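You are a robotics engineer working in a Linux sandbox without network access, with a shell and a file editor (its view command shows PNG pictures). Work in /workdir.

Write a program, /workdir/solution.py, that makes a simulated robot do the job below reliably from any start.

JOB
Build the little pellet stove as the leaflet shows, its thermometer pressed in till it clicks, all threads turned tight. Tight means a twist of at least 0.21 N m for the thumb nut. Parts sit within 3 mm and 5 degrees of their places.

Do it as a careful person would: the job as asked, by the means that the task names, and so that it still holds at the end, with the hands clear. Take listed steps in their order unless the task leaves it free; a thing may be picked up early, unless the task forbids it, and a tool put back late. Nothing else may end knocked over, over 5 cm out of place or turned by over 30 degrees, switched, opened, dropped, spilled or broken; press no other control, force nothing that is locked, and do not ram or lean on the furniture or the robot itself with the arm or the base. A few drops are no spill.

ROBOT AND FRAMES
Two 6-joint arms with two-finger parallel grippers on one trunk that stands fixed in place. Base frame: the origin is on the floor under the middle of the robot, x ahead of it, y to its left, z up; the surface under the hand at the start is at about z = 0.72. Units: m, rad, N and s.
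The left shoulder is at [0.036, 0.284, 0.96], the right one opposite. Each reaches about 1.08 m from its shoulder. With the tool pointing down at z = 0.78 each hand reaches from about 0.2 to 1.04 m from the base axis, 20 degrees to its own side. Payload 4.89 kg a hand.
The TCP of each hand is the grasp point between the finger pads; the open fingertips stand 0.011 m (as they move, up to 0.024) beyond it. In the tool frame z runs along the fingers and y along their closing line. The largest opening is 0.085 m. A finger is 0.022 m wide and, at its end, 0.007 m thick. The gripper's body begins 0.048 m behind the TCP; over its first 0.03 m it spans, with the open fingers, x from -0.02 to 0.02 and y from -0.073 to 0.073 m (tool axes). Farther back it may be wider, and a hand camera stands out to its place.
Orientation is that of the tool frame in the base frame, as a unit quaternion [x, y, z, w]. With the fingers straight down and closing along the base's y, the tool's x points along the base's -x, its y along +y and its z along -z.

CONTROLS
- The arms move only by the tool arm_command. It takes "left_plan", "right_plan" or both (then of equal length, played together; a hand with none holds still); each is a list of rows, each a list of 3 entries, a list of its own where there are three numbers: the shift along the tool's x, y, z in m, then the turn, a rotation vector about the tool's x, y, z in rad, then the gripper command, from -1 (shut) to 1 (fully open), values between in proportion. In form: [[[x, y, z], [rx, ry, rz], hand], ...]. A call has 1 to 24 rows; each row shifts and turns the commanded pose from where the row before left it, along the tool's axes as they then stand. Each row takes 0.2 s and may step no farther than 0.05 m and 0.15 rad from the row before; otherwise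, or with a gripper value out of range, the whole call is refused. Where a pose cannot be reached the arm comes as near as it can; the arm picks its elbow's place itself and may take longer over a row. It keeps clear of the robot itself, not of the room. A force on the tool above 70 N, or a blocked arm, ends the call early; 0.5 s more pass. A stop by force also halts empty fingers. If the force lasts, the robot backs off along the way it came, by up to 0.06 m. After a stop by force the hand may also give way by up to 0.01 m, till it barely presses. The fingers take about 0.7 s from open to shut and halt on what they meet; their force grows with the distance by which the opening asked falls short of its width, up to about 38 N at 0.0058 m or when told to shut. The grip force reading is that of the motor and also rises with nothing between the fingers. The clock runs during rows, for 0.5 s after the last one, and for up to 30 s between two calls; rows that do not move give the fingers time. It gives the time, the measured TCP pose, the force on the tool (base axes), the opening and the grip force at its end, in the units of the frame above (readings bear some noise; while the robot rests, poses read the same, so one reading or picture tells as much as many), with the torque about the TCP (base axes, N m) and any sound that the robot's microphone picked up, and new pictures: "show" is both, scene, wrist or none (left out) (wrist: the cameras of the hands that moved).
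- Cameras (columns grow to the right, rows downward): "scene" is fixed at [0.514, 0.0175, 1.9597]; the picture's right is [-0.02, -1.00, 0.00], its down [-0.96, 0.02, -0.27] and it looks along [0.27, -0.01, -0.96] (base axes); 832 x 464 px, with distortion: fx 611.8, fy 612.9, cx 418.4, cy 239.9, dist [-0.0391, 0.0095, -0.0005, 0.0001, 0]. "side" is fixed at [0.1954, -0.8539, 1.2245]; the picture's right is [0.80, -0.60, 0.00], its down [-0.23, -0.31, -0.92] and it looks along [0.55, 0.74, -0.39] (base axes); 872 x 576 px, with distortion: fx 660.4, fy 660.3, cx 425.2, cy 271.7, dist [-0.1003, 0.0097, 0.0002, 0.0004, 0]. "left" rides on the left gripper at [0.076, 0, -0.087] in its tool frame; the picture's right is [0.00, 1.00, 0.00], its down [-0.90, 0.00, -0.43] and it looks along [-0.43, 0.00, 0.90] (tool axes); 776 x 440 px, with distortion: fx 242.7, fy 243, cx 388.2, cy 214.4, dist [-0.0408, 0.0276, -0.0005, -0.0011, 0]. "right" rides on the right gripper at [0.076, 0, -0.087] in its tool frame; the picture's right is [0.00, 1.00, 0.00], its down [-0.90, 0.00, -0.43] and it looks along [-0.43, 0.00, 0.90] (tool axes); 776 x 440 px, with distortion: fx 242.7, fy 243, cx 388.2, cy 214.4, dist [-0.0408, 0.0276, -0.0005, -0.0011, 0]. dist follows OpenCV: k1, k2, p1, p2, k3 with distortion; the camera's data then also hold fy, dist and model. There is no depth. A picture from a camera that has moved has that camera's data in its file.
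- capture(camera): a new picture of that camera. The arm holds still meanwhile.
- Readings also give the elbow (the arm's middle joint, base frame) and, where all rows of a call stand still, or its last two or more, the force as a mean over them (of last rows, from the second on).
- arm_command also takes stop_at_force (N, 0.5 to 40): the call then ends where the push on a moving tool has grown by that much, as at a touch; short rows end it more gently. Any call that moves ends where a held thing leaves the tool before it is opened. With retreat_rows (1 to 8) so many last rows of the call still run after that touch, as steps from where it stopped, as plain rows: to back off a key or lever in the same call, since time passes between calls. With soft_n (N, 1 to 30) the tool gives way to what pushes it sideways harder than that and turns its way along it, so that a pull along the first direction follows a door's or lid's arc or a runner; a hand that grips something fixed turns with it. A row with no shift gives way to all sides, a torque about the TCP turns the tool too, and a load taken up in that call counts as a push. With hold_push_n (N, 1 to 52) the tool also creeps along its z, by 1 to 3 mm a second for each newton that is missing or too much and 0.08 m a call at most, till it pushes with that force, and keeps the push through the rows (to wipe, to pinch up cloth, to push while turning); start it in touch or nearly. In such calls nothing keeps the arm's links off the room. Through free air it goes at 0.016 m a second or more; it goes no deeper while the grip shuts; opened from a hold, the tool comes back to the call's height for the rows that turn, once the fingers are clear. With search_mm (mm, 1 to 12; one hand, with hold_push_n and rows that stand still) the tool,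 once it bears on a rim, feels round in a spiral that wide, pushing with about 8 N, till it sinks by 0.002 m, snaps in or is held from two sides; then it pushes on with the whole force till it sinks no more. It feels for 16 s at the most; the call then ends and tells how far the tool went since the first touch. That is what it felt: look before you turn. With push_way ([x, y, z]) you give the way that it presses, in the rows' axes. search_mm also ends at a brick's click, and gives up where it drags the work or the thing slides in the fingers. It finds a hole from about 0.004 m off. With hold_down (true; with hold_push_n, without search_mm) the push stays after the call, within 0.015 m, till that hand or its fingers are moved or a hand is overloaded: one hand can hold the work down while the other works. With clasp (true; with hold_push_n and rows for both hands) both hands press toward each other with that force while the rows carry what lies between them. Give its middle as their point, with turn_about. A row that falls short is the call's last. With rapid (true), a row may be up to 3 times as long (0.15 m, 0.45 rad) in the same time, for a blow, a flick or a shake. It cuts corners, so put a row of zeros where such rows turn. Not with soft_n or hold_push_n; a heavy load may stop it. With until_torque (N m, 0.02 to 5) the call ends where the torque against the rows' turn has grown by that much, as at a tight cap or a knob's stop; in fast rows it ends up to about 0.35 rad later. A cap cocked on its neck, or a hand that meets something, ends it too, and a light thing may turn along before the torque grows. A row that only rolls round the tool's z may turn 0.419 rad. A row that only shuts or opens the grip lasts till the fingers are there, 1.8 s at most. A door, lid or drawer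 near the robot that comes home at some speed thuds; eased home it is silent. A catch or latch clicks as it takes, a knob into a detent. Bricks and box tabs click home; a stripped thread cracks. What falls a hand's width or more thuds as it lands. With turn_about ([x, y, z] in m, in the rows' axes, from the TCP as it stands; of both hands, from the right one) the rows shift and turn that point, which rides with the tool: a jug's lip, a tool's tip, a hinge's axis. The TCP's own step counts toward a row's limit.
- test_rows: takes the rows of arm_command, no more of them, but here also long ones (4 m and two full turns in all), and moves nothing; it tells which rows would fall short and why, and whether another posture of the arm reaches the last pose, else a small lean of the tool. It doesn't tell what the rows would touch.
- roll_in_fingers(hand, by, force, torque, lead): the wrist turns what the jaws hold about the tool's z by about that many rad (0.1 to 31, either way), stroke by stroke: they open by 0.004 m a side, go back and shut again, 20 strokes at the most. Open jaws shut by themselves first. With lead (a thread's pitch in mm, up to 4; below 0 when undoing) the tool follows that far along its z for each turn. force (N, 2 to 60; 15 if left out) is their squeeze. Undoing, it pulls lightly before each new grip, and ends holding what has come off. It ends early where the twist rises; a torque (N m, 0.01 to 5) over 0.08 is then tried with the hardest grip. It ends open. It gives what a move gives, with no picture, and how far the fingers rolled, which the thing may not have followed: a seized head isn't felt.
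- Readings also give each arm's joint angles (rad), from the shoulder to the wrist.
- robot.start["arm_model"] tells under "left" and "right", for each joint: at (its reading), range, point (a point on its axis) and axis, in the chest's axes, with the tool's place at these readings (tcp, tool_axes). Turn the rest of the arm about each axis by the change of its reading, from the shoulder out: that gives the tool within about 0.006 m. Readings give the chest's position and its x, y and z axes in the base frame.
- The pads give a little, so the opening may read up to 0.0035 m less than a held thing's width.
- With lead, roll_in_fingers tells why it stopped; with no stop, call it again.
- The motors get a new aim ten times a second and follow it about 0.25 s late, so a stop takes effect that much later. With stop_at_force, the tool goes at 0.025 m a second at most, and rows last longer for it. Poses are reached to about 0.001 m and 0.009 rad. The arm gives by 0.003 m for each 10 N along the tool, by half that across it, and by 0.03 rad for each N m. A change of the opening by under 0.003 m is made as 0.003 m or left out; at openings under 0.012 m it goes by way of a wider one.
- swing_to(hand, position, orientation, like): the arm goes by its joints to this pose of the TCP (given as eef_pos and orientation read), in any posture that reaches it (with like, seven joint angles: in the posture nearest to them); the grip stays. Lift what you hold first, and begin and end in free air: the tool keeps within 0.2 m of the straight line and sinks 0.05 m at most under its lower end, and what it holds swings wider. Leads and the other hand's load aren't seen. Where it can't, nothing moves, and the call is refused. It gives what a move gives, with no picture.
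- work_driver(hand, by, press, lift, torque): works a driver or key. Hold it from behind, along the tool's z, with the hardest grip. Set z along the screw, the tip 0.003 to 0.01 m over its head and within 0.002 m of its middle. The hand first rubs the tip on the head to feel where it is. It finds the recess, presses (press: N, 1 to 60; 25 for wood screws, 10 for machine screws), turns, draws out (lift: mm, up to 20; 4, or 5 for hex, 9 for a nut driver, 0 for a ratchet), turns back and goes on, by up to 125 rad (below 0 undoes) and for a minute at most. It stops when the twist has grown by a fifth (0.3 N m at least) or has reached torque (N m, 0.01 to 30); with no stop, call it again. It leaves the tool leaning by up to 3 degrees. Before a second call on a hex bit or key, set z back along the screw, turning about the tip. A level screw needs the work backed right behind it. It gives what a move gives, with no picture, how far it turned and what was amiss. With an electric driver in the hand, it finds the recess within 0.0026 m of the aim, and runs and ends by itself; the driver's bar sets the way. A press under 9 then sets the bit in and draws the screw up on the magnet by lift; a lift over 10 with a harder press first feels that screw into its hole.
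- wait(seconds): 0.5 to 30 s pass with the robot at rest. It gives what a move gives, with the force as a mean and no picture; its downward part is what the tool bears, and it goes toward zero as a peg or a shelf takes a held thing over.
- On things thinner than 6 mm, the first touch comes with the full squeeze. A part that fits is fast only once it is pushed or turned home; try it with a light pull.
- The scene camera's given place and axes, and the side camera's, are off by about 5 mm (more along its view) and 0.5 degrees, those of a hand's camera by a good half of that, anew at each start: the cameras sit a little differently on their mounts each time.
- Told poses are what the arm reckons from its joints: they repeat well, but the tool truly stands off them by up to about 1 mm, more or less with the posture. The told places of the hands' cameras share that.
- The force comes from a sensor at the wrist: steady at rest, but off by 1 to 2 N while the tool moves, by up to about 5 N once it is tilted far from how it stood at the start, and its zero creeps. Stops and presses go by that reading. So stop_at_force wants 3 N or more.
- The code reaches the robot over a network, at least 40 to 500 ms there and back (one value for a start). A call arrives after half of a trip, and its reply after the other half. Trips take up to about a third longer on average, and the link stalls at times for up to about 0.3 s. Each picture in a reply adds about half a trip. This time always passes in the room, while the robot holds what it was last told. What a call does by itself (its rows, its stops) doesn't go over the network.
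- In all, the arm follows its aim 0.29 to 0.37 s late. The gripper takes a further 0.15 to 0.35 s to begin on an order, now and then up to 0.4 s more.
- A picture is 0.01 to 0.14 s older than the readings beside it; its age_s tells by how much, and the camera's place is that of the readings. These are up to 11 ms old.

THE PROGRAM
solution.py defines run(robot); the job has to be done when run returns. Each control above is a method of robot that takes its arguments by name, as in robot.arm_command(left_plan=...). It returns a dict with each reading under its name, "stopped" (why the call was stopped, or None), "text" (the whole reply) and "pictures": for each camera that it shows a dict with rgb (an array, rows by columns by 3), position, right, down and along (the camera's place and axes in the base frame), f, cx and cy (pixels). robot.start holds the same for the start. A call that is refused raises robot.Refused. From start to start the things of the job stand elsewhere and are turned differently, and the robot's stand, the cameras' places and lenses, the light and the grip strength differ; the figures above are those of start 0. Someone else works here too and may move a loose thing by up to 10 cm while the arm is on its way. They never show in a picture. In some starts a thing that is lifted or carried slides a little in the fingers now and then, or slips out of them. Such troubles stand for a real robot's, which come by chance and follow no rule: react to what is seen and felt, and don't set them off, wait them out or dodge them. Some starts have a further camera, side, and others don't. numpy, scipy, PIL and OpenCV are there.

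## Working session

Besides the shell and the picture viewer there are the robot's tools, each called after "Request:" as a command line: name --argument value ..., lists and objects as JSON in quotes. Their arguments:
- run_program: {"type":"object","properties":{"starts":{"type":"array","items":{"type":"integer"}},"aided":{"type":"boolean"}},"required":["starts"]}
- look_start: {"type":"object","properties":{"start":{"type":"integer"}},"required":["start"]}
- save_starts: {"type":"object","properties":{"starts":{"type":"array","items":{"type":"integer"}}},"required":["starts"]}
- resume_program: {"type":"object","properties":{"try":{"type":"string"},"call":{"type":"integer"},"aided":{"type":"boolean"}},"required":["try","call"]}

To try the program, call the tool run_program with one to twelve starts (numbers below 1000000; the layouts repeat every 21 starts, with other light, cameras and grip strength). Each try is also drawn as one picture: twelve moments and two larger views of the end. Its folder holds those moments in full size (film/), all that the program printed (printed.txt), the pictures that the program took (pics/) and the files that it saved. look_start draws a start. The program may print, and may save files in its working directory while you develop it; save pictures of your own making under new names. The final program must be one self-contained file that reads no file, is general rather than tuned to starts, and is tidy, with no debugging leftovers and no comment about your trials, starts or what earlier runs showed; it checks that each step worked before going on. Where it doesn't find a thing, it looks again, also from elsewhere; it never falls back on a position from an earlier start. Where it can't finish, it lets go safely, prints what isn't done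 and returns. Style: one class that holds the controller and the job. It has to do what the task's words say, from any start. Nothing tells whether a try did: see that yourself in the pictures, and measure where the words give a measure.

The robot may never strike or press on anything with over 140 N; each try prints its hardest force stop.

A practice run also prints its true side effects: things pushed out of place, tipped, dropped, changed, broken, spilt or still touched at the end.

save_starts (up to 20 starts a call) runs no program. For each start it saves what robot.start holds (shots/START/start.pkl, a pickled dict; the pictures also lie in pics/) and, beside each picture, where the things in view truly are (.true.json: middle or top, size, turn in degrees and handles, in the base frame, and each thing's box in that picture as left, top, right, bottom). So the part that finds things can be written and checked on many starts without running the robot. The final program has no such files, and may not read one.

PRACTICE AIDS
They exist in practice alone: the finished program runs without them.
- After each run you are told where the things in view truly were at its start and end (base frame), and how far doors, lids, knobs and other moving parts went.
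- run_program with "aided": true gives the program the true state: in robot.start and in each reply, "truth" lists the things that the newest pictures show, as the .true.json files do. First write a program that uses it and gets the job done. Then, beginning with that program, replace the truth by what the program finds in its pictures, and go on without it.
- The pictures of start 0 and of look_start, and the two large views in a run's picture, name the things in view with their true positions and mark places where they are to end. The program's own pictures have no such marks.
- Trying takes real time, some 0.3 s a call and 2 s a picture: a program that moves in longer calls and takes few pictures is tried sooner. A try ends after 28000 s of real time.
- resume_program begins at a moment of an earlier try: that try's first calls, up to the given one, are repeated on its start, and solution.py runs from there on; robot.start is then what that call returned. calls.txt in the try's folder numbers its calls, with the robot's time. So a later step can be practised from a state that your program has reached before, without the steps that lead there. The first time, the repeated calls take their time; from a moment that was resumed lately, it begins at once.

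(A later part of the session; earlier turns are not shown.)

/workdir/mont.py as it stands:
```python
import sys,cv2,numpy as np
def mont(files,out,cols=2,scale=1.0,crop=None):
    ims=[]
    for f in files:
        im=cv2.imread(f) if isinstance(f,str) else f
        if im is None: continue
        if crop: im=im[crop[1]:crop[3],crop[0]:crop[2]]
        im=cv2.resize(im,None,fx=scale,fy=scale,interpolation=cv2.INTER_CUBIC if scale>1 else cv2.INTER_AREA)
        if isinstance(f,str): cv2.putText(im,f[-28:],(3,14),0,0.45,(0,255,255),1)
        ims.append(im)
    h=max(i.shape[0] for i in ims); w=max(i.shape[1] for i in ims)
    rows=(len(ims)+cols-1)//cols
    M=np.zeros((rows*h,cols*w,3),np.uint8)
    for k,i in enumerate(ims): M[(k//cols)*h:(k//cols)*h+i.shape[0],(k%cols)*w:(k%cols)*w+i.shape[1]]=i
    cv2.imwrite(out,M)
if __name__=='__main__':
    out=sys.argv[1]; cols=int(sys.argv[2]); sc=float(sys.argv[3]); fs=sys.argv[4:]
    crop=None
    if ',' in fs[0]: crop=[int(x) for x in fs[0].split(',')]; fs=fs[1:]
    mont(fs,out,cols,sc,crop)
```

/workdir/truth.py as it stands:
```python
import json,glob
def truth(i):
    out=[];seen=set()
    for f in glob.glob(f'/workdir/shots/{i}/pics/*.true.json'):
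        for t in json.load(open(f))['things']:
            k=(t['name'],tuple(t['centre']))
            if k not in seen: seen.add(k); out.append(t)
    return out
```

View /workdir/tmp/a.png

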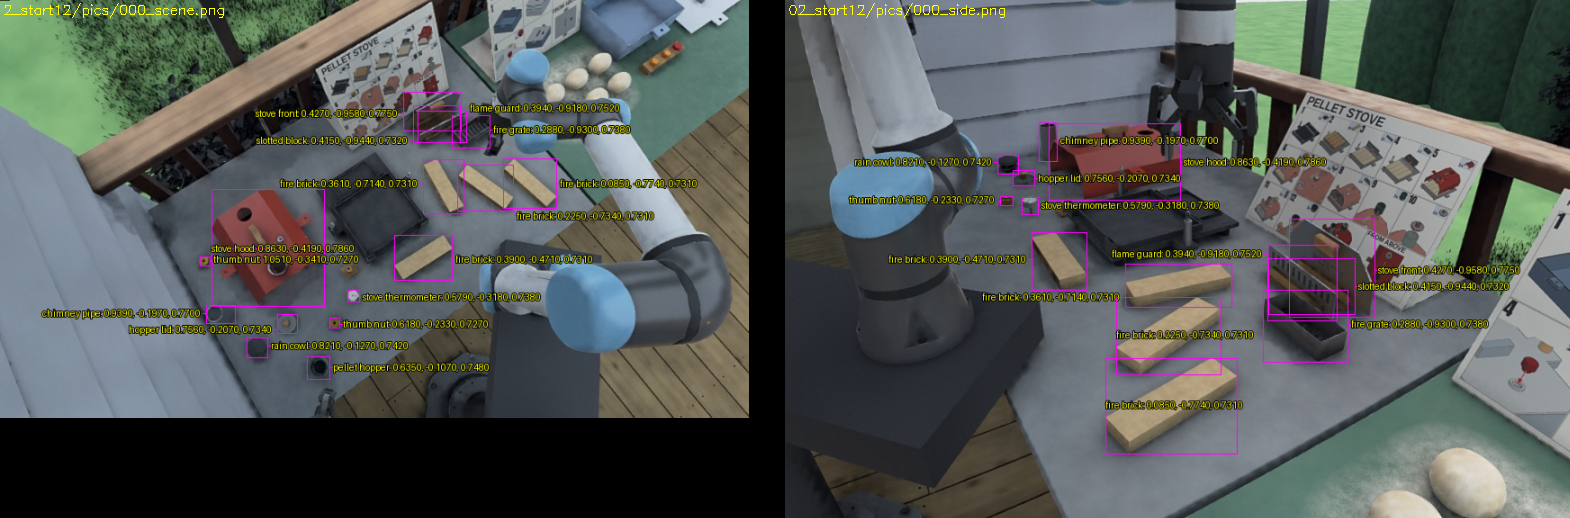

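View /workdir/tmp/b.png

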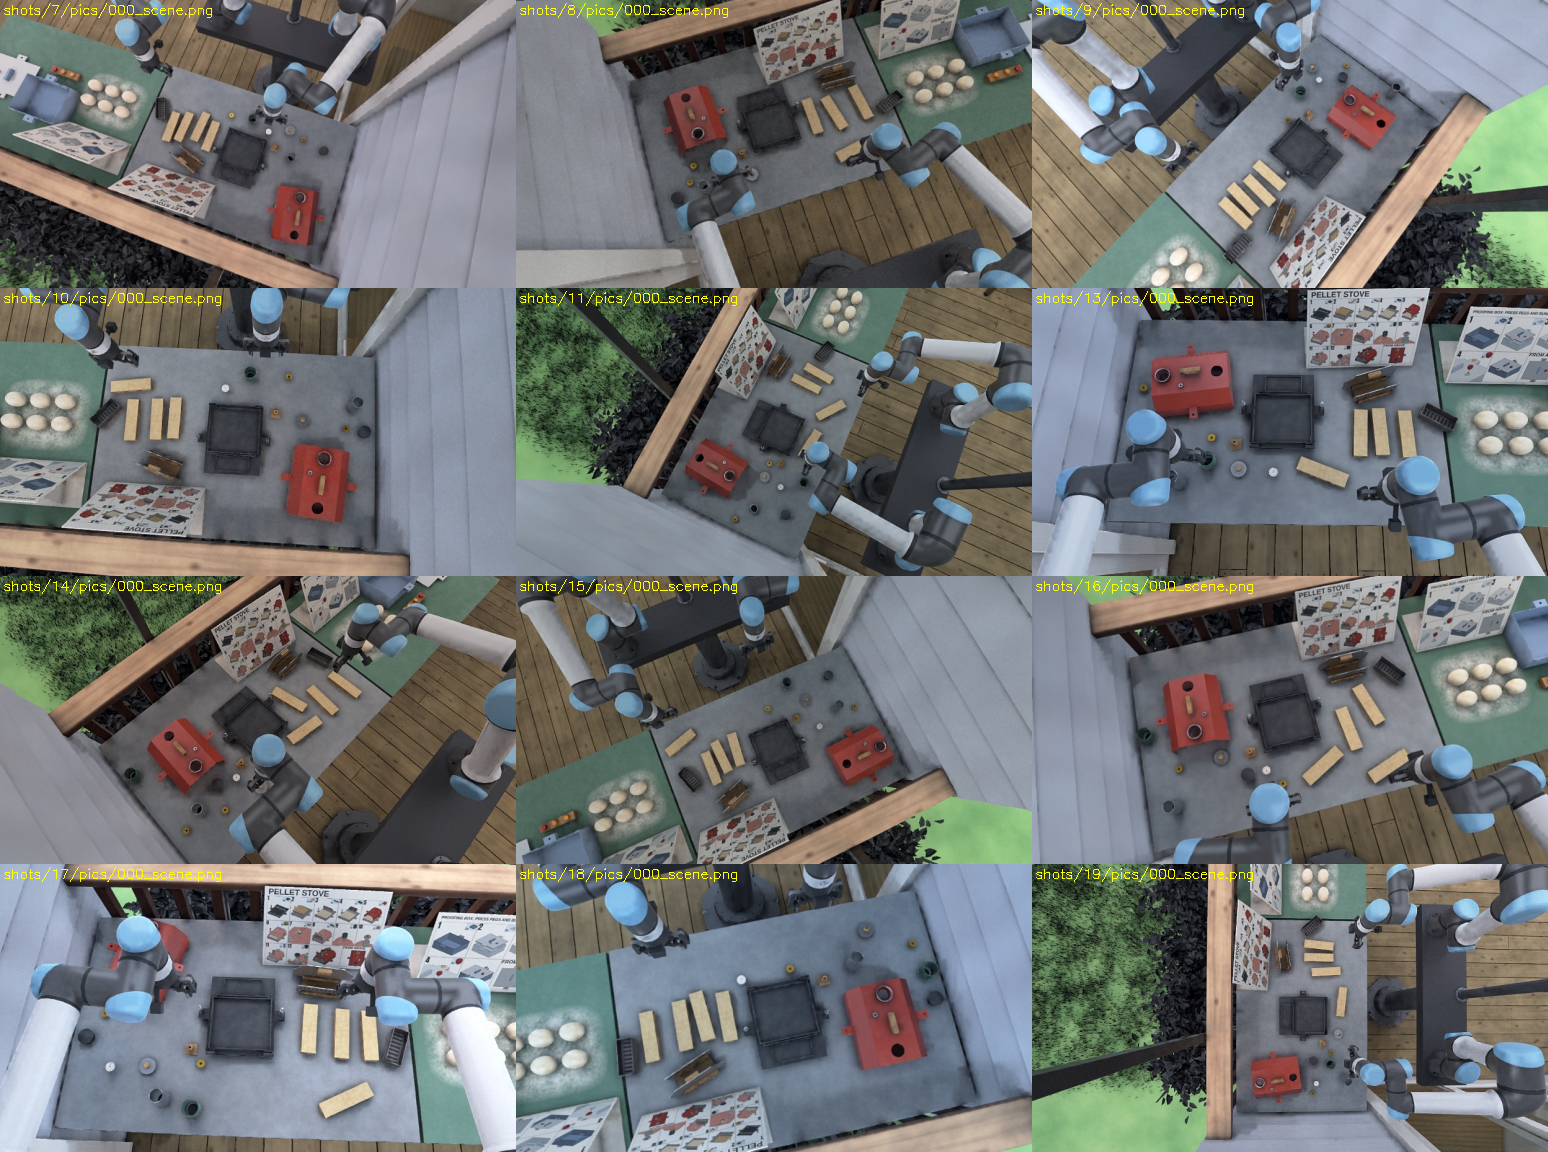

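Request:
save_starts --starts '[20,21,22,33,42,54,75,23,24,25]'

```text
shots/20: start.pkl, pics/000_scene.true.json, pics/000_right.true.json, pics/000_left.true.json, pics/000_side.true.json
shots/21: start.pkl, pics/000_scene.true.json, pics/000_right.true.json, pics/000_left.true.json, pics/000_side.true.json
shots/22: start.pkl, pics/000_scene.true.json, pics/000_right.true.json, pics/000_left.true.json, pics/000_side.true.json
shots/33: start.pkl, pics/000_scene.true.json, pics/000_right.true.json, pics/000_left.true.json, pics/000_side.true.json
shots/42: start.pkl, pics/000_scene.true.json, pics/000_right.true.json, pics/000_left.true.json, pics/000_side.true.json
shots/54: start.pkl, pics/000_scene.true.json, pics/000_right.true.json, pics/000_left.true.json, pics/000_side.true.json
shots/75: start.pkl, pics/000_scene.true.json, pics/000_right.true.json, pics/000_left.true.json, pics/000_side.true.json
shots/23: start.pkl, pics/000_scene.true.json, pics/000_right.true.json, pics/000_left.true.json, pics/000_side.true.json
shots/24: start.pkl, pics/000_scene.true.json, pics/000_right.true.json, pics/000_left.true.json, pics/000_side.true.json
shots/25: start.pkl, pics/000_scene.true.json, pics/000_right.true.json, pics/000_left.true.json, pics/000_side.true.json
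```

```bash
cd /workdir; python3 -c "
from truth import truth
import pickle
for i in [20,0,21,42,1,22,12,33,54,75,2,23,3,24,4,25]:
    s=pickle.load(open(f'shots/{i}/start.pkl','rb'))
    print(i,[(t['name'][6:],t['centre'][:2],t['yaw']) for t in sorted(truth(i),key=lambda t:t['name']) if t['name'] in('stove hood','stove front','stove thermometer')],s['left_eef_pos'],s['pictures']['scene']['position'],len(s['pictures']))
"; cat shots/12/pics/000_scene.true.json | head -c 600
```

```text
20 [('front', [1.02, -0.206], -85.0), ('hood', [1.028, 0.524], -66.0), ('thermometer', [0.791, 0.461], -5.0)] [0.6689, 0.3137, 1.0514] [ 1.0551 -0.1062  2.0542] 4
0 [('front', [1.017, -0.336], -98.0), ('hood', [1.024, 0.36], -91.0), ('thermometer', [0.603, 0.377], 145.0)] [0.6126, 0.1856, 1.0284] [0.514  0.0175 1.9597] 4
21 [('front', [1.017, -0.336], -98.0), ('hood', [1.024, 0.36], -91.0), ('thermometer', [0.603, 0.377], 145.0)] [0.5394, 0.1524, 1.0849] [0.4146 0.0869 1.9232] 4
42 [('front', [1.017, -0.336], -98.0), ('hood', [1.024, 0.36], -91.0), ('thermometer', [0.603, 0.377], 145.0)] [0.6594, 0.1629, 1.0288] [1.0001 0.0684 1.9774] 4
1 [('front', [1.046, -0.194], -95.0), ('hood', [1.122, 0.48], 83.0), ('thermometer', [0.63, 0.458], 139.0)] [0.5952, 0.207, 1.0433] [ 1.0388 -0.0267  1.9966] 4
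22 [('front', [1.046, -0.194], -95.0), ('hood', [1.122, 0.48], 83.0), ('thermometer', [0.63, 0.458], 139.0)] [0.63, 0.2666, 0.9785] [0.5681 0.0739 1.9768] 4
12 [('front', [0.427, -0.958], -140.0), ('hood', [0.863, -0.419], -134.0), ('thermometer', [0.579, -0.318], -43.0)] [0.5597, -0.0297, 1.0761] [ 0.4905 -0.2057  1.9336] 4
33 [('front', [0.427, -0.958], -140.0), ('hood', [0.863, -0.419], -134.0), ('thermometer', [0.579, -0.318], -43.0)] [0.4673, -0.0822, 0.9831] [ 0.4855 -0.0647  1.8836] 4
54 [('front', [0.427, -0.958], -140.0), ('hood', [0.863, -0.419], -134.0), ('thermometer', [0.579, -0.318], -43.0)] [0.4664, -0.087, 1.0555] [ 0.4631 -0.1639  1.9204] 4
75 [('front', [0.427, -0.958], -140.0), ('hood', [0.863, -0.419], -134.0), ('thermometer', [0.579, -0.318], -43.0)] [0.56, -0.0155, 1.055] [ 0.4726 -0.085   1.8919] 4
2 [('front', [0.967, -0.284], -99.0), ('hood', [1.03, 0.426], 1.0), ('thermometer', [0.712, 0.563], 60.0)] [0.651, 0.278, 1.0556] [ 0.4218 -0.1204  2.0382] 4
23 [('front', [0.967, -0.284], -99.0), ('hood', [1.03, 0.426], 1.0), ('thermometer', [0.712, 0.563], 60.0)] [0.651, 0.3471, 1.0014] [0.2684 0.054  1.991 ] 4
3 [('front', [1.0, -0.289], -102.0), ('hood', [1.081, 0.408], 138.0), ('thermometer', [0.644, 0.192], -66.0)] [0.638, 0.3173, 1.0467] [1.0237 0.0431 2.0435] 4
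24 [('front', [1.0, -0.289], -102.0), ('hood', [1.081, 0.408], 138.0), ('thermometer', [0.644, 0.192], -66.0)] [0.6887, 0.258, 0.9815] [1.0778 0.098  2.0349] 4
4 [('front', [1.01, -0.278], -110.0), ('hood', [0.964, 0.365], -90.0), ('thermometer', [0.695, 0.062], -117.0)] [0.5381, 0.1571, 1.0773] [ 0.5811 -0.3408  1.9111] 4
25 [('front', [1.01, -0.278], -110.0), ('hood', [0.964, 0.365], -90.0), ('thermometer', [0.695, 0.062], -117.0)] [0.5403, 0.1509, 1.0367] [0.5215 0.155  1.9401] 4
{"time_s": 0.0, "things": [{"name": "fire brick", "centre": [0.361, -0.714, 0.731], "size": [0.05, 0.18, 0.022], "yaw": -144.0, "tilt": 0, "foot_top_z": [0.72, 0.742], "box": [470, 177, 515, 237]}, {"name": "fire brick", "centre": [0.39, -0.471, 0.731], "size": [0.05, 0.18, 0.022], "yaw": -48.0, "tilt": 0, "foot_top_z": [0.72, 0.742], "box": [438, 261, 502, 311]}, {"name": "fire brick", "centre": [0.225, -0.734, 0.731], "size": [0.05, 0.18, 0.022], "yaw": -119.0, "tilt": 0, "foot_top_z": [0.72, 0.742], "box": [508, 183, 570, 234]}, {"name": "fire brick", "centre": [0.085, -0.774, 0.731], "size
```

```bash
cd /workdir; cat > geo.py <<'E'
import numpy as np, cv2, json
class Cam:
    def __init__(s,d):
        s.p=np.array(d['position'],float); R=np.array([d['right'],d['down'],d['along']],float).T
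        u,_,vt=np.linalg.svd(R); s.R=u@vt
        s.K=np.array([[d['f'],0,d['cx']],[0,d.get('fy',d['f']),d['cy']],[0,0,1.]]); s.d=np.array(d.get('dist',[0]*5),float)
    def ray(s,uv):
        q=cv2.undistortPointsIter(np.array(uv,float).reshape(-1,1,2),s.K,s.d,None,None,(3,50,1e-9)).reshape(-1,2)
        r=np.c_[q,np.ones(len(q))]@s.R.T
        return r/np.linalg.norm(r,axis=1)[:,None]
    def plane(s,uv,z):
        r=s.ray(uv); return s.p+r*((z-s.p[2])/r[:,2])[:,None]
    def proj(s,P):
        c=(np.array(P,float).reshape(-1,3)-s.p)@s.R; x=c[:,0]/c[:,2]; y=c[:,1]/c[:,2]; r2=x*x+y*y
        k1,k2,p1,p2,k3=s.d; g=1+r2*(k1+r2*(k2+r2*k3))
        return np.c_[s.K[0,0]*(x*g+2*p1*x*y+p2*(r2+2*x*x))+s.K[0,2], s.K[1,1]*(y*g+p1*(r2+2*y*y)+2*p2*x*y)+s.K[1,2]]
def load(f): return Cam(json.load(open(f.replace('.png','.json'))))
def tri(obs):
    A=np.zeros((3,3));b=np.zeros(3)
    for c,uv in obs:
        r=c.ray([uv])[0]; M=np.eye(3)-np.outer(r,r); A+=M; b+=M@c.p
    return np.linalg.solve(A,b)
E
python3 -c "
from geo import *
a=load('start0/pics/000_scene.png'); b=load('start0/pics/000_side.png')
print(tri([(a,(467,6)),(b,(612,135))]),tri([(a,(690,4)),(b,(839,181))]),tri([(a,(651,137)),(b,(757,370))]),a.plane([(461,140)],0.72))
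print(a.plane([(355,154),(460,154),(353,287),(467,287),(338,212),(480,208)],0.74))
print(a.plane([(148,57),(668,50),(110,427),(690,410)],0.72))
"
```

```text
[ 1.2253111  -0.08145734  0.9904865 ] [ 1.22590935 -0.4974659   0.99272886] [ 1.07720799 -0.50017264  0.73094916] [[ 1.08656514 -0.08715546  0.72      ]]
[[ 1.04881929  0.1442989   0.74      ]
 [ 1.0445601  -0.08206395  0.74      ]
 [ 0.75784383  0.14561225  0.74      ]
 [ 0.75357217 -0.08550539  0.74      ]
 [ 0.91813312  0.17869397  0.74      ]
 [ 0.92139713 -0.1195352   0.74      ]]
[[ 1.31125507  0.63041034  0.72      ]
 [ 1.3067678  -0.57805022  0.72      ]
 [ 0.49054527  0.62324806  0.72      ]
 [ 0.50233208 -0.51779299  0.72      ]]
```

```bash
cd /workdir; cat > base0.py <<'E'
import numpy as np, cv2, json, time, os, pickle
from scipy.spatial.transform import Rotation as Rot
def rv(v): return Rot.from_rotvec(v).as_matrix()
def rz(a): return rv([0,0,a])
DOWN=np.diag([-1.,1,-1])
def orient(yaw,tilt=0,az=0):
    "tool down, yawed, then leaned so that z points toward azimuth az"
    return rv(np.array([np.sin(az),-np.cos(az),0])*tilt)@rz(yaw)@DOWN
class Bot:
    def __init__(s,robot):
        s.r=robot; s.last=robot.start; s.grip={'left':1.,'right':1.}
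    def pose(s,h): return np.array(s.last[h+'_eef_pos']),Rot.from_quat(s.last[h+'_orientation']).as_matrix()
    def rows(s,p0,R0,p,R,g,step=.045,turn=.14):
        w=Rot.from_matrix(R0.T@R).as_rotvec()
        n=max(1,int(np.ceil(max(np.linalg.norm(p-p0)/step,np.linalg.norm(w)/turn))))
        return [[list(map(float,(R0@rv(w*i/n)).T@(p-p0)/n)),list(map(float,w/n)),g] for i in range(n)]
    def move(s,h,p,R=None,step=.045,**kw):
        p0,R0=s.pose(h); R=R0 if R is None else R; p=np.array(p,float)
        rows=s.rows(p0,R0,p,R,s.grip[h],step)
        for i in range(0,len(rows),24):
            s.last=s.r.arm_command(**{h+'_plan':rows[i:i+24]},**kw)
            if s.last['stopped']: print('stopped',s.last['stopped']); break
        q,Q=s.pose(h)
        print(h,'to',p.round(4),'err mm',((q-p)*1e3).round(1),'deg',np.degrees(Rot.from_matrix(Q@R.T).as_rotvec()).round(2),'F',s.last[h+'_contact_force'],'t',s.last['time'])
        return s.last
    def hand(s,h,g):
        s.grip[h]=g; s.last=s.r.arm_command(**{h+'_plan':[[[0,0,0],[0,0,0],g]]}); return s.last
    def campose(s,h,c,R): s.move(h,np.array(c)-R@[.076,0,-.087],R)
    def shot(s,cam,name=None):
        r=s.r.capture(camera=cam); return r['pictures'][cam]
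E
cat base0.py > solution.py; cat >> solution.py <<'E'
def run(robot):
    b=Bot(robot); print(os.getcwd(),os.listdir('.'),os.path.exists('/workdir/geo.py'),os.cpu_count())
    n=np.array([-.875,0,.485]); R=orient(0,np.radians(50),0)
    b.move('right',[.85,-.3,1.08],R)
    print(b.last['text'])
    for z,x in((.94,1.197),(.85,1.147)):
        for y in(-.17,-.29,-.41):
            c=np.array([x,y,z])-R[:,2]*.15
            b.campose('right',c,R); b.shot('right')
    b.move('right',[.85,-.3,1.08],R)
    r=robot.capture(camera='scene'); print(r['text'],r.keys(),{k:v for k,v in r['pictures']['scene'].items() if k!='rgb'})
    for d in (.1,.15,.2):
        print(robot.test_rows(right_plan=[[[0,0,d],[0,0,0],1]]))
E
```

```text
(no output)
```

Request:
run_program --starts '[0]'

```text
start 0: the program ran to its end; ended at 18 s after 18 calls; force stops 0; side effects: none; picture: runs/004_start0/film.png
truly, at the start (base frame, m): fire brick middle [0.817, -0.173, 0.731], turned -90.0 degrees; fire brick middle [0.819, -0.257, 0.731], turned -96.0 degrees; fire brick middle [0.817, -0.333, 0.731], turned -90.0 degrees; fire brick middle [0.775, -0.4, 0.731], turned -91.0 degrees; flame guard middle [0.965, -0.328, 0.752], turned -98.0 degrees; stove front middle [1.017, -0.336, 0.775], turned -98.0 degrees; fire grate middle [0.871, -0.491, 0.738], turned 14.0 degrees; stove hood middle [1.024, 0.36, 0.786], turned -91.0 degrees; chimney pipe middle [0.774, 0.281, 0.77], turned -75.0 degrees; rain cowl middle [0.687, 0.485, 0.742], turned -160.0 degrees; pellet hopper middle [0.639, 0.254, 0.748], turned -155.0 degrees; hopper lid middle [0.595, 0.08, 0.734], turned -39.0 degrees; thumb nut middle [0.691, -0.022, 0.727], turned 91.0 degrees; thumb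 nut middle [0.817, 0.477, 0.727], turned -96.0 degrees; stove thermometer middle [0.603, 0.377, 0.738], turned 145.0 degrees; thermometer block middle [0.757, 0.2, 0.736], turned -90.0 degrees
truly, at the end (base frame, m): fire brick middle [0.817, -0.173, 0.731], turned -90.0 degrees; fire brick middle [0.819, -0.257, 0.731], turned -96.0 degrees; fire brick middle [0.817, -0.333, 0.731], turned -90.0 degrees; fire brick middle [0.775, -0.4, 0.731], turned -91.0 degrees; flame guard middle [0.965, -0.328, 0.752], turned -98.0 degrees; stove front middle [1.017, -0.336, 0.775], turned -98.0 degrees; fire grate middle [0.871, -0.491, 0.738], turned 14.0 degrees; stove hood middle [1.024, 0.36, 0.786], turned -91.0 degrees; chimney pipe middle [0.774, 0.281, 0.77], turned -75.0 degrees; rain cowl middle [0.687, 0.485, 0.742], turned -160.0 degrees; pellet hopper middle [0.639, 0.254, 0.748], turned -155.0 degrees; hopper lid middle [0.595, 0.08, 0.734], turned -39.0 degrees; thumb nut middle [0.691, -0.022, 0.727], turned 91.0 degrees; thumb nut middle [0.817, 0.477, 0.727], turned -96.0 degrees; stove thermometer middle [0.603, 0.377, 0.738], turned 145.0 degrees; thermometer block middle [0.757, 0.2, 0.736], turned -90.0 degrees
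/workdir/runs/004_start0 ['.link', 'solution.py', 'printed.txt', 'pics'] True 2
right to [ 0.85 -0.3   1.08] err mm [-0.6  0.4 -0.3] deg [-0.1   0.2  -0.05] F [1.2, 1.2, -2.3] t 2.2
time: 2.2
left_eef_pos: [0.6125, 0.1857, 1.0285]
left_orientation: [0.0, 1.0, 0.0, 0.0]
left_contact_force: [-0.2, -0.1, -0.1]
left_moment: [0.01, -0.02, 0.01]
left_gripper_width: 0.0851
left_grasp_force: 0.1
left_joint angles: [0.176, 0.253, 0.0, 1.578, 1.831, 1.571, 0.176]
left_elbow: [0.1631, 0.395, 1.3711]
right_eef_pos: [0.8494, -0.2996, 1.0797]
right_orientation: [0.0, 0.907, -0.001, 0.421]
right_contact_force: [1.2, 1.2, -2.3]
right_moment: [-0.08, -0.19, -0.13]
right_gripper_width: 0.0851
right_grasp_force: 0.1
right_joint angles: [-0.021, 0.463, 0.0, 1.59, 2.922, 1.555, -0.014]
right_elbow: [0.2499, -0.4172, 1.3402]
right joints allow a turn about the tool's z of: [2.967, -2.967]
chest position: [-0.0002, -0.0001, 0.9602]
chest axes: [[1.0, 0.0001, 0.0001], [-0.0001, 1.0, 0.0], [-0.0001, 0.0, 1.0]]
right to [ 1.1976 -0.17    1.0387] err mm [-104.1  -38.8   12.2] deg [-0.06 -0.05 -0.15] F [1.3, 0.7, -1.4] t 4.7
right to [ 1.1976 -0.29    1.0387] err mm [-103.4   79.    12.5] deg [ 0.   -0.16  0.  ] F [0.8, 1.2, -1.3] t 6.3
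right to [ 1.1976 -0.41    1.0387] err mm [-100.5  188.6   11.5] deg [ 0.   -0.16  0.  ] F [2.3, 1.6, -1.5] t 8.1
right to [ 1.1476 -0.17    0.9487] err mm [-49.8 -49.4  97. ] deg [ 0.1  -0.41  0.05] F [1.4, 1.0, -1.6] t 9.8
right to [ 1.1476 -0.29    0.9487] err mm [-43.5  58.7  79.9] deg [ 0.1  -0.57  0.05] F [0.4, 1.2, -1.7] t 11.6
right to [ 1.1476 -0.41    0.9487] err mm [-21.   79.4  35.5] deg [ 0.16 -0.57  0.2 ] F [0.9, 1.8, -1.2] t 13.7
right to [ 0.85 -0.3   1.08] err mm [-0.1  0.5  0.7] deg [ 0.21 -0.05  0.1 ] F [0.7, 1.6, -2.3] t 16.8
taken dict_keys(['stopped', 'text', 'taken', 'pictures']) {'position': array([0.514 , 0.0175, 1.9597]), 'right': array([-0.0186, -0.9998,  0.    ]), 'down': array([-0.963 ,  0.0179, -0.2688]), 'along': array([ 0.2688, -0.005 , -0.9632]), 'f': 611.8, 'cx': 418.4, 'cy': 239.9, 'fy': 612.9, 'dist': array([-0.0391,  0.0095, -0.0005,  0.0001,  0.    ]), 'model': 'radial', 'age_s': 0.108}
{'stopped': None, 'text': 'every row is in reach', 'every row is in reach': '', 'pictures': {}}
{'stopped': None, 'text': 'every row is in reach', 'every row is in reach': '', 'pictures': {}}
{'stopped': None, 'text': 'every row is in reach', 'every row is in reach': '', 'pictures': {}}
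```

```bash
cd /workdir; ls runs/004_start0 runs/004_start0/pics; cat runs/004_start0/calls.txt | cut -c1-200 | head -8; python3 -c "
import cv2,glob
f=sorted(glob.glob('runs/004_start0/pics/*right.png'))[-1]
im=cv2.imread(f)[::-1,::-1]; cv2.imwrite('tmp/a.png',cv2.resize(im,None,fx=2,fy=2,interpolation=cv2.INTER_CUBIC))"
```

```text
runs/004_start0:
calls.txt
film
film.png
pics
printed.txt
solution.py

runs/004_start0/pics:
000_left.json
000_left.png
000_right.json
000_right.png
000_scene.json
000_scene.png
000_side.json
000_side.png
003_right.json
003_right.png
006_right.json
006_right.png
008_right.json
008_right.png
010_right.json
010_right.png
013_right.json
013_right.png
015_right.json
015_right.png
018_scene.json
018_scene.png
1 2.2 s arm_command
2 4.7 s arm_command
3 5.0 s capture
4 6.3 s arm_command
5 6.8 s capture
6 8.1 s arm_command
7 8.5 s capture
8 9.8 s arm_command
```

View /workdir/tmp/a.png

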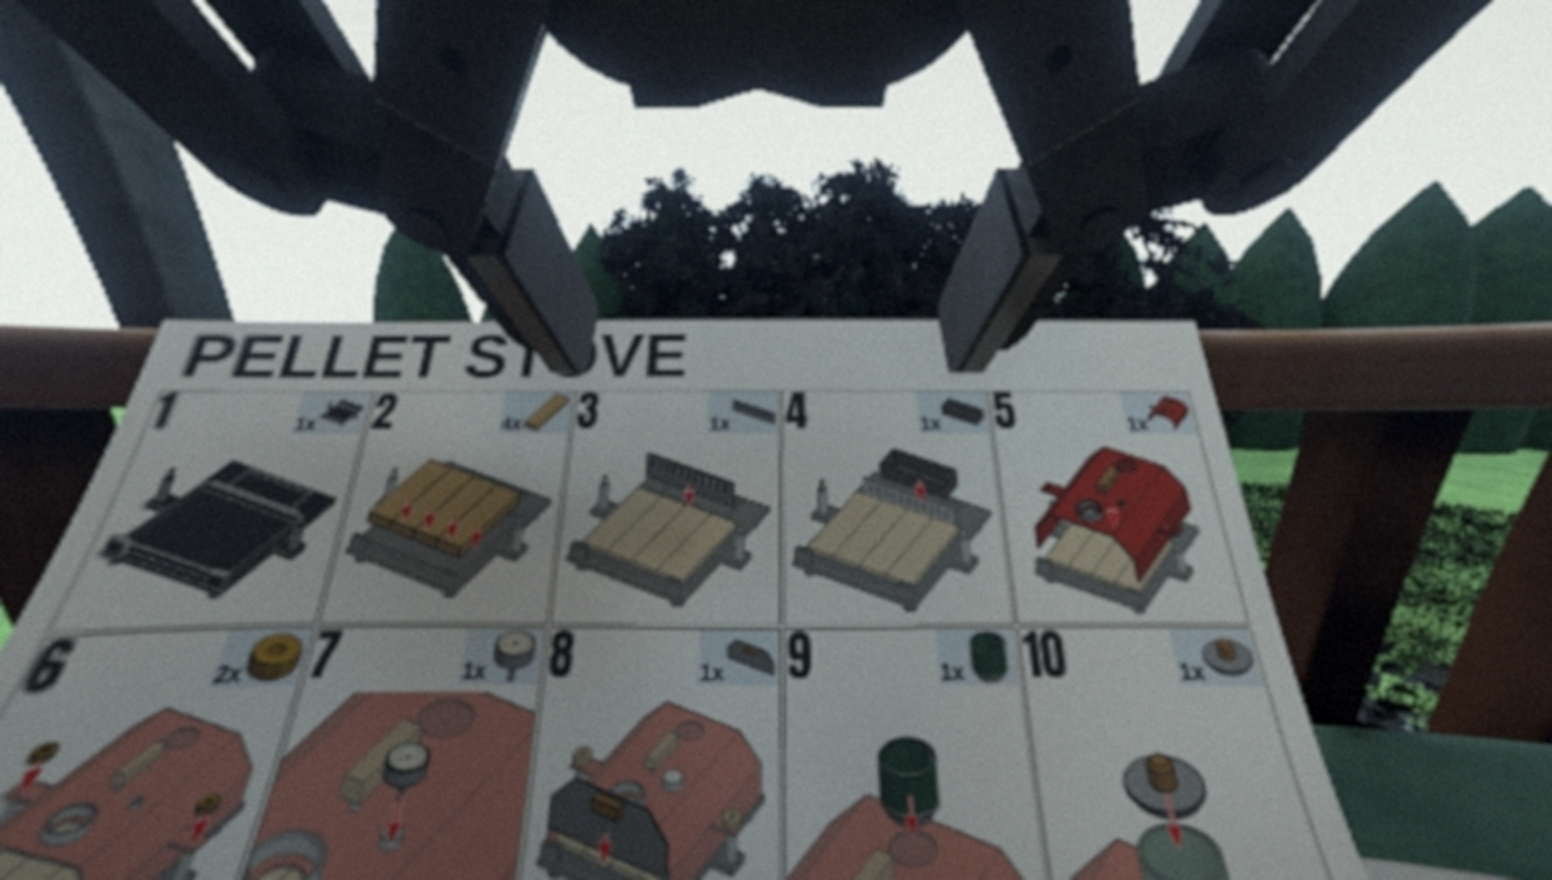

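```bash
cd /workdir; cat >> base0.py <<'E'
def ik(h,p,R):
    sg=1 if h=='left' else -1
    W=np.array(p)-.2421*R[:,2]-[.06,.42*sg,.96]; r=np.hypot(W[0],W[1])
    if r<.16: return None
    psi=np.arctan2(W[1],W[0])+sg*np.arcsin(.134/r)
    u=np.array([np.cos(psi),np.sin(psi),0]); n=np.array([-u[1],u[0],0])
    a=np.cross(R[:,2],n); a/=np.linalg.norm(a)
    V=W-.1*a; x,z=V@u,V[2]; d=np.hypot(x,z)
    c=(d*d-.425**2-.392**2)/(2*.425*.392)
    if c>1: return None
    q4=np.arccos(c); q2=np.arctan2(x,z)-np.arctan2(.392*np.sin(q4),.425+.392*np.cos(q4))
    q5=q2+q4-np.arctan2(a@u,a[2])+np.pi/2
    q6=np.pi/2+sg*np.arcsin(R[:,2]@n)
    q7=sg*np.arctan2(R[:,1]@-a, -R[:,0]@a)
    return np.array([-sg*psi,q2,0,q4,q5,q6,q7])
E
python3 -c "
from base0 import *
from truth import truth
from geo import *
for i in (0,12):
  s=pickle.load(open(f'shots/{i}/start.pkl','rb'))
  for h in('left','right'): print(ik(h,s[h+'_eef_pos'],Rot.from_quat(s[h+'_orientation']).as_matrix()).round(3),s[h+'_joint angles'])
print(ik('right',[0.8494, -0.2996, 1.0797],Rot.from_quat([0.0, 0.907, -0.001, 0.421]).as_matrix()).round(3))
for t in truth(17): print(t['name'],t['centre'],t['yaw'])
c=load('shots/17/pics/000_scene.png'); print(c.plane(np.array([(213,114),(275,114),(207,193),(273,193)])/.62,.74))
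"
```

```text
[0.176 0.253 0.    1.578 1.831 1.571 0.176] [0.176, 0.253, 0.0, 1.578, 1.831, 1.571, 0.176]
[-0.14   0.063  0.     1.826  1.89   1.571 -0.138] [-0.14, 0.063, 0.0, 1.826, 1.89, 1.571, -0.138]
[0.532 0.407 0.    1.246 1.653 1.571 0.532] [0.532, 0.407, 0.0, 1.246, 1.653, 1.571, 0.532]
[-1.326 -0.194  0.     2.12   1.926  1.571 -1.326] [-1.325, -0.194, 0.0, 2.119, 1.927, 1.571, -1.325]
[-0.022  0.462  0.     1.589  2.919  1.556 -0.015]
fire brick [0.696, -0.161, 0.731] -94.0
fire brick [0.452, -0.28, 0.731] 26.0
fire brick [0.681, -0.275, 0.731] -94.0
fire brick [0.677, -0.372, 0.731] -90.0
flame guard [0.834, -0.203, 0.752] -96.0
stove front [0.886, -0.208, 0.775] -96.0
fire grate [0.635, -0.46, 0.738] 161.0
stove hood [0.935, 0.448, 0.786] 73.0
chimney pipe [0.433, 0.326, 0.77] -80.0
rain cowl [0.633, 0.619, 0.742] -41.0
pellet hopper [0.405, 0.225, 0.748] -67.0
hopper lid [0.542, 0.394, 0.734] -158.0
thumb nut [0.557, 0.211, 0.727] 2.0
thumb nut [0.726, 0.574, 0.727] -80.0
stove thermometer [0.529, 0.511, 0.738] 134.0
slotted block [0.867, -0.206, 0.732] -96.0
[[ 0.87740949  0.20346937  0.74      ]
 [ 0.88848588 -0.02622201  0.74      ]
 [ 0.57869675  0.19604598  0.74      ]
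 [ 0.58977687 -0.02935221  0.74      ]]
```

```bash
cd /workdir; cat >> base0.py <<'E'
def view(b,h,t,dist,yaw=0,tilt=0,az=0,off=12):
    R=orient(np.radians(yaw),np.radians(tilt),np.radians(az))
    d=R@[-np.sin(np.radians(off)),0,np.cos(np.radians(off))]
    p=np.array(t)-d*dist-R@[.076,0,-.087]
    q=ik(h,p,R)
    if q is None: print('unreachable',t,yaw,tilt,az); return
    p0,R0=b.pose(h); z=max(p[2],p0[2],.9)
    if p0[2]<z-.01: b.move(h,[p0[0],p0[1],z])
    if abs(Rot.from_matrix(R0.T@R).magnitude())>1.5:
        b.move(h,[p[0],p[1],z],orient(0))
    b.move(h,[p[0],p[1],z],R)
    if p[2]<z-.001: b.move(h,p,R)
    b.last=b.r.wait(seconds=.5); print('  q',q.round(2),b.last[h+'_joint angles'])
    return b.shot(h)
E
cat base0.py > solution.py; cat >> solution.py <<'E'
def run(robot):
    b=Bot(robot)
    b.move('right',[.5,-.45,1.05])
    B=[.733,.086,.74]
    for yaw,t,d in((0,B,.24),(0,[.65,.086,.74],.16),(0,[.82,.086,.74],.16),(90,[.74,.17,.74],.17),(-90,[.74,0,.74],.17),(150,[.7,.086,.74],.2)): view(b,'left',t,d,yaw)
    view(b,'left',[.7,.086,.74],.24,0,45,0)
    view(b,'left',[.733,.2,.75],.22,-60,40,-70)
    H=[.935,.448,.8]
    view(b,'left',H,.26,0,0,0,20); view(b,'left',H,.28,0,40,0,12); view(b,'left',[.9,.4,.82],.22,60,25,40); view(b,'left',[.9,.45,.82],.22,-60,0,0)
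    for t in([.529,.511,.74],[.542,.394,.735],[.557,.211,.73],[.405,.225,.76],[.433,.326,.8],[.633,.619,.75]):
        view(b,'left',t,.15 if t[2]<.79 else .16,0); view(b,'left',t,.22,0,35,0,5) if t[0]>.5 else view(b,'left',t,.2,0,0,0,40)
    b.move('left',[.5,.45,1.05],orient(0))
    F=[.86,-.206,.78]
    view(b,'right',F,.2,0); view(b,'right',F,.22,0,40,0); view(b,'right',F,.2,80,25,80); view(b,'right',[.9,-.206,.78],.19,160,0,0)
    G=[.635,-.46,.745]
    view(b,'right',G,.15,70);view(b,'right',G,.2,70,35,70);view(b,'right',G,.2,-20,35,-20)
    b.move('right',[.6,-.1,.9],orient(0)); b.hand('right',-1)
    b.move('right',[.55,.08,.8]); b.move('right',[.55,.08,.752]); b.shot('scene')
    b.move('right',[.6,.08,.752],step=.005,stop_at_force=25); print(b.last['text'])
    b.move('right',[.5,.08,.8]); b.move('right',[.5,-.3,1]);b.shot('scene')
E
```

```text
(no output)
```

Request:
run_program --starts '[17]'

```text
start 17: the program ran to its end; ended at 234 s after 163 calls; force stops 0; side effects: none; picture: runs/005_start17/film.png
truly, at the start (base frame, m): fire brick middle [0.696, -0.161, 0.731], turned -94.0 degrees; fire brick middle [0.452, -0.28, 0.731], turned 26.0 degrees; fire brick middle [0.681, -0.275, 0.731], turned -94.0 degrees; fire brick middle [0.677, -0.372, 0.731], turned -90.0 degrees; flame guard middle [0.834, -0.203, 0.752], turned -96.0 degrees; stove front middle [0.886, -0.208, 0.775], turned -96.0 degrees; fire grate middle [0.635, -0.46, 0.738], turned 161.0 degrees; stove hood middle [0.935, 0.448, 0.786], turned 73.0 degrees; chimney pipe middle [0.433, 0.326, 0.77], turned -80.0 degrees; rain cowl middle [0.633, 0.619, 0.742], turned -41.0 degrees; pellet hopper middle [0.405, 0.225, 0.748], turned -67.0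 degrees; hopper lid middle [0.542, 0.394, 0.734], turned -158.0 degrees; thumb nut middle [0.557, 0.211, 0.727], turned 2.0 degrees; thumb nut middle [0.726, 0.574, 0.727], turned -80.0 degrees; stove thermometer middle [0.529, 0.511, 0.738], turned 134.0 degrees; slotted block middle [0.867, -0.206, 0.732], turned -96.0 degrees
truly, at the end (base frame, m): fire brick middle [0.696, -0.161, 0.731], turned -94.0 degrees; fire brick middle [0.452, -0.28, 0.731], turned 26.0 degrees; fire brick middle [0.681, -0.275, 0.731], turned -94.0 degrees; fire brick middle [0.677, -0.372, 0.731], turned -90.0 degrees; flame guard middle [0.834, -0.203, 0.752], turned -96.0 degrees; stove front middle [0.886, -0.208, 0.775], turned -96.0 degrees; fire grate middle [0.635, -0.46, 0.738], turned 161.0 degrees; stove hood middle [0.935, 0.448, 0.786], turned 73.0 degrees; chimney pipe middle [0.433, 0.326, 0.77], turned -80.0 degrees; rain cowl middle [0.633, 0.619, 0.742], turned -41.0 degrees; pellet hopper middle [0.405, 0.225, 0.748], turned -67.0 degrees; hopper lid middle [0.542, 0.394, 0.734], turned -158.0 degrees; thumb nut middle [0.557, 0.211, 0.727], turned 2.0 degrees; thumb nut middle [0.726, 0.574, 0.727], turned -80.0 degrees; stove thermometer middle [0.529, 0.511, 0.738], turned 134.0 degrees; thermometer block middle [0.607, 0.25, 0.736], turned -90.0 degrees
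 0.3 -0.3] deg [ 0.16  0.19 -0.18] F [0.2, 0.2, -0.4] t 208.0
  q [-0.62  0.4   0.    1.97  2.19  0.98 -1.9 ] [-0.618, 0.401, 0.0, 1.969, 2.183, 0.984, -1.892]
right to [ 0.6233 -0.4919  0.9   ] err mm [-0.4 -0.3 -0.3] deg [ 0.   -0.13 -0.14] F [-0.1, -0.2, -0.3] t 210.8
right to [ 0.6029 -0.4483  0.9   ] err mm [-0.7 -0.1 -0.2] deg [ 0.   -0.11  0.11] F [-0.4, 0.6, 0.6] t 213.7
right to [ 0.6029 -0.4483  0.9   ] err mm [ 0.9 -0.3  1. ] deg [ 0.09 -0.12 -0.25] F [1.3, 0.8, 0.3] t 215.8
right to [ 0.6029 -0.4483  0.8537] err mm [-0.9  0.  -0.4] deg [0.08 0.03 0.23] F [1.4, 1.7, 0.6] t 217.1
  q [-0.28  0.37  0.    2.37  3.35  1.61  0.05] [-0.288, 0.374, 0.0, 2.37, 3.355, 1.602, 0.047]
right to [ 0.6 -0.1  0.9] err mm [ 0.1  0.2 -1.9] deg [-0.57  0.   -0.11] F [-0.7, 0.5, 0.6] t 221.1
right to [0.55 0.08 0.8 ] err mm [-0.4  0.4  0.9] deg [-0.11  0.    0.  ] F [-0.1, 0.8, 1.1] t 225.0
right to [0.55  0.08  0.752] err mm [-0.5 -0.1 -0.5] deg [ 0.11  0.11 -0.  ] F [-0.4, 0.4, 1.3] t 226.2
stopped stopped in row 10 (right hand): the force on the tool changed by as much as was asked; the commanded pose now lies on the row's line, as far along as the tool got
right to [0.6   0.08  0.752] err mm [-22.8  -0.4  -0.4] deg [-0.11  0.11  0.11] F [-0.8, 0.7, 0.9] t 229.2
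time: 229.2
left_eef_pos: [0.4997, 0.45, 1.05]
left_orientation: [-0.001, 1.0, 0.0, -0.001]
left_contact_force: [-0.3, -0.3, -0.1]
left_moment: [0.04, -0.03, 0.02]
left_gripper_width: 0.0851
left_grasp_force: 0.1
left_joint angles: [-0.377, -0.145, 0.0, 1.943, 1.796, 1.571, -0.375]
left_elbow: [0.006, 0.3911, 1.3809]
right_eef_pos: [0.5772, 0.0796, 0.7516]
right_orientation: [0.0, 1.0, -0.002, -0.002]
right_contact_force: [-0.8, 0.7, 0.9]
right_moment: [-0.1, -0.12, 0.0]
right_gripper_width: 0.0
right_grasp_force: 30.1
right_joint angles: [0.581, 0.82, 0.0, 1.463, 2.278, 1.573, 0.581]
right_elbow: [0.3162, -0.244, 1.25]
right joints allow a turn about the tool's z of: [2.443, -3.491]
chest position: [0.0, -0.0, 0.9599]
chest axes: [[1.0, 0.0, 0.0], [0.0, 1.0, 0.0], [0.0, 0.0, 1.0]]
hardest press of base, trunk or arm so far: 55 N
stops so far: 4
stopped in row 10 (right hand): the force on the tool changed by as much as was asked; the commanded pose now lies on the row's line, as far along as the tool got
right to [0.5  0.08 0.8 ] err mm [-0.9 -0.2  0.2] deg [ 0.   -0.11  0.  ] F [-0.1, 0.9, 0.1] t 230.7
right to [ 0.5 -0.3  1. ] err mm [ 0.4 -0.4 -0.9] deg [ 0.23  0.   -0.  ] F [-0.2, 0.3, 0.3] t 233.7
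```

```bash
cd /workdir; grep -n -E "stopped|unreach" runs/005_start17/printed.txt | cut -c1-200; grep -A1 -E "^stopped" runs/005_start17/printed.txt | cut -c1-160 | head -12; ls runs/005_start17/pics/*.png | xargs -n1 basename | tr '\n' ' '; python3 mont.py tmp/a.png 2 1 $(ls runs/005_start17/pics/*left.png | sed -n 2,9p)
```

```text
89:stopped stopped in row 10 (left hand): the arm was blocked; the commanded pose is now the measured one
91:stopped stopped in row 3 (left hand): the arm was blocked; the commanded pose is now the measured one
95:stopped stopped in row 4 (left hand): the arm was blocked; the commanded pose is now the measured one
97:stopped stopped in row 4 (left hand): the arm was blocked (forearm on something outside); the commanded pose is now the measured one
131:stopped stopped in row 10 (right hand): the force on the tool changed by as much as was asked; the commanded pose now lies on the row's line, as far along as the tool got
155:stopped in row 10 (right hand): the force on the tool changed by as much as was asked; the commanded pose now lies on the row's line, as far along as the tool got
stopped stopped in row 10 (left hand): the arm was blocked; the commanded pose is now the measured one
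left to [0.6778 0.619  0.9   ] err mm [-52.7 -66.7  -0.3] deg [-0.34  0.57 -0.11] F [0.1, 0.4, -0.1] t 155.3
stopped stopped in row 3 (left hand): the arm was blocked; the commanded pose is now the measured one
left to [0.6778 0.619  0.8097] err mm [-44.1 -69.9  75.7] deg [-0.46  0.69 -0.34] F [-0.1, 0.2, 0.8] t 157.3
--
stopped stopped in row 4 (left hand): the arm was blocked; the commanded pose is now the measured one
left to [0.6037 0.619  0.9   ] err mm [ 21.2 -62.4   0.5] deg [-0.38 24.67 -0.72] F [-0.1, 0.5, -0.2] t 162.1
stopped stopped in row 4 (left hand): the arm was blocked (forearm on something outside); the commanded pose is now the measured one
left to [0.6037 0.619  0.8909] err mm [ 24.2 -47.7   7.6] deg [-0.05 14.02 -0.62] F [-0.5, 0.3, -0.4] t 164.3
--
stopped stopped in row 10 (right hand): the force on the tool changed by as much as was asked; the commanded pose now lies on the row's line, as far along as th
right to [0.6   0.08  0.752] err mm [-22.8  -0.4  -0.4] deg [-0.11  0.11  0.11] F [-0.8, 0.7, 0.9] t 229.2
000_left.png 000_right.png 000_scene.png 000_side.png 006_left.png 012_left.png 018_left.png 025_left.png 033_left.png 040_left.png 047_left.png 053_left.png 059_left.png 063_left.png 068_left.png 073_left.png 078_left.png 084_left.png 090_left.png 096_left.png 102_left.png 108_left.png 114_left.png 119_left.png 125_left.png 131_left.png 137_left.png 142_left.png 148_right.png 154_right.png 159_right.png 163_right.png 170_right.png 176_right.png 182_right.png 188_scene.png 192_scene.png 
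```

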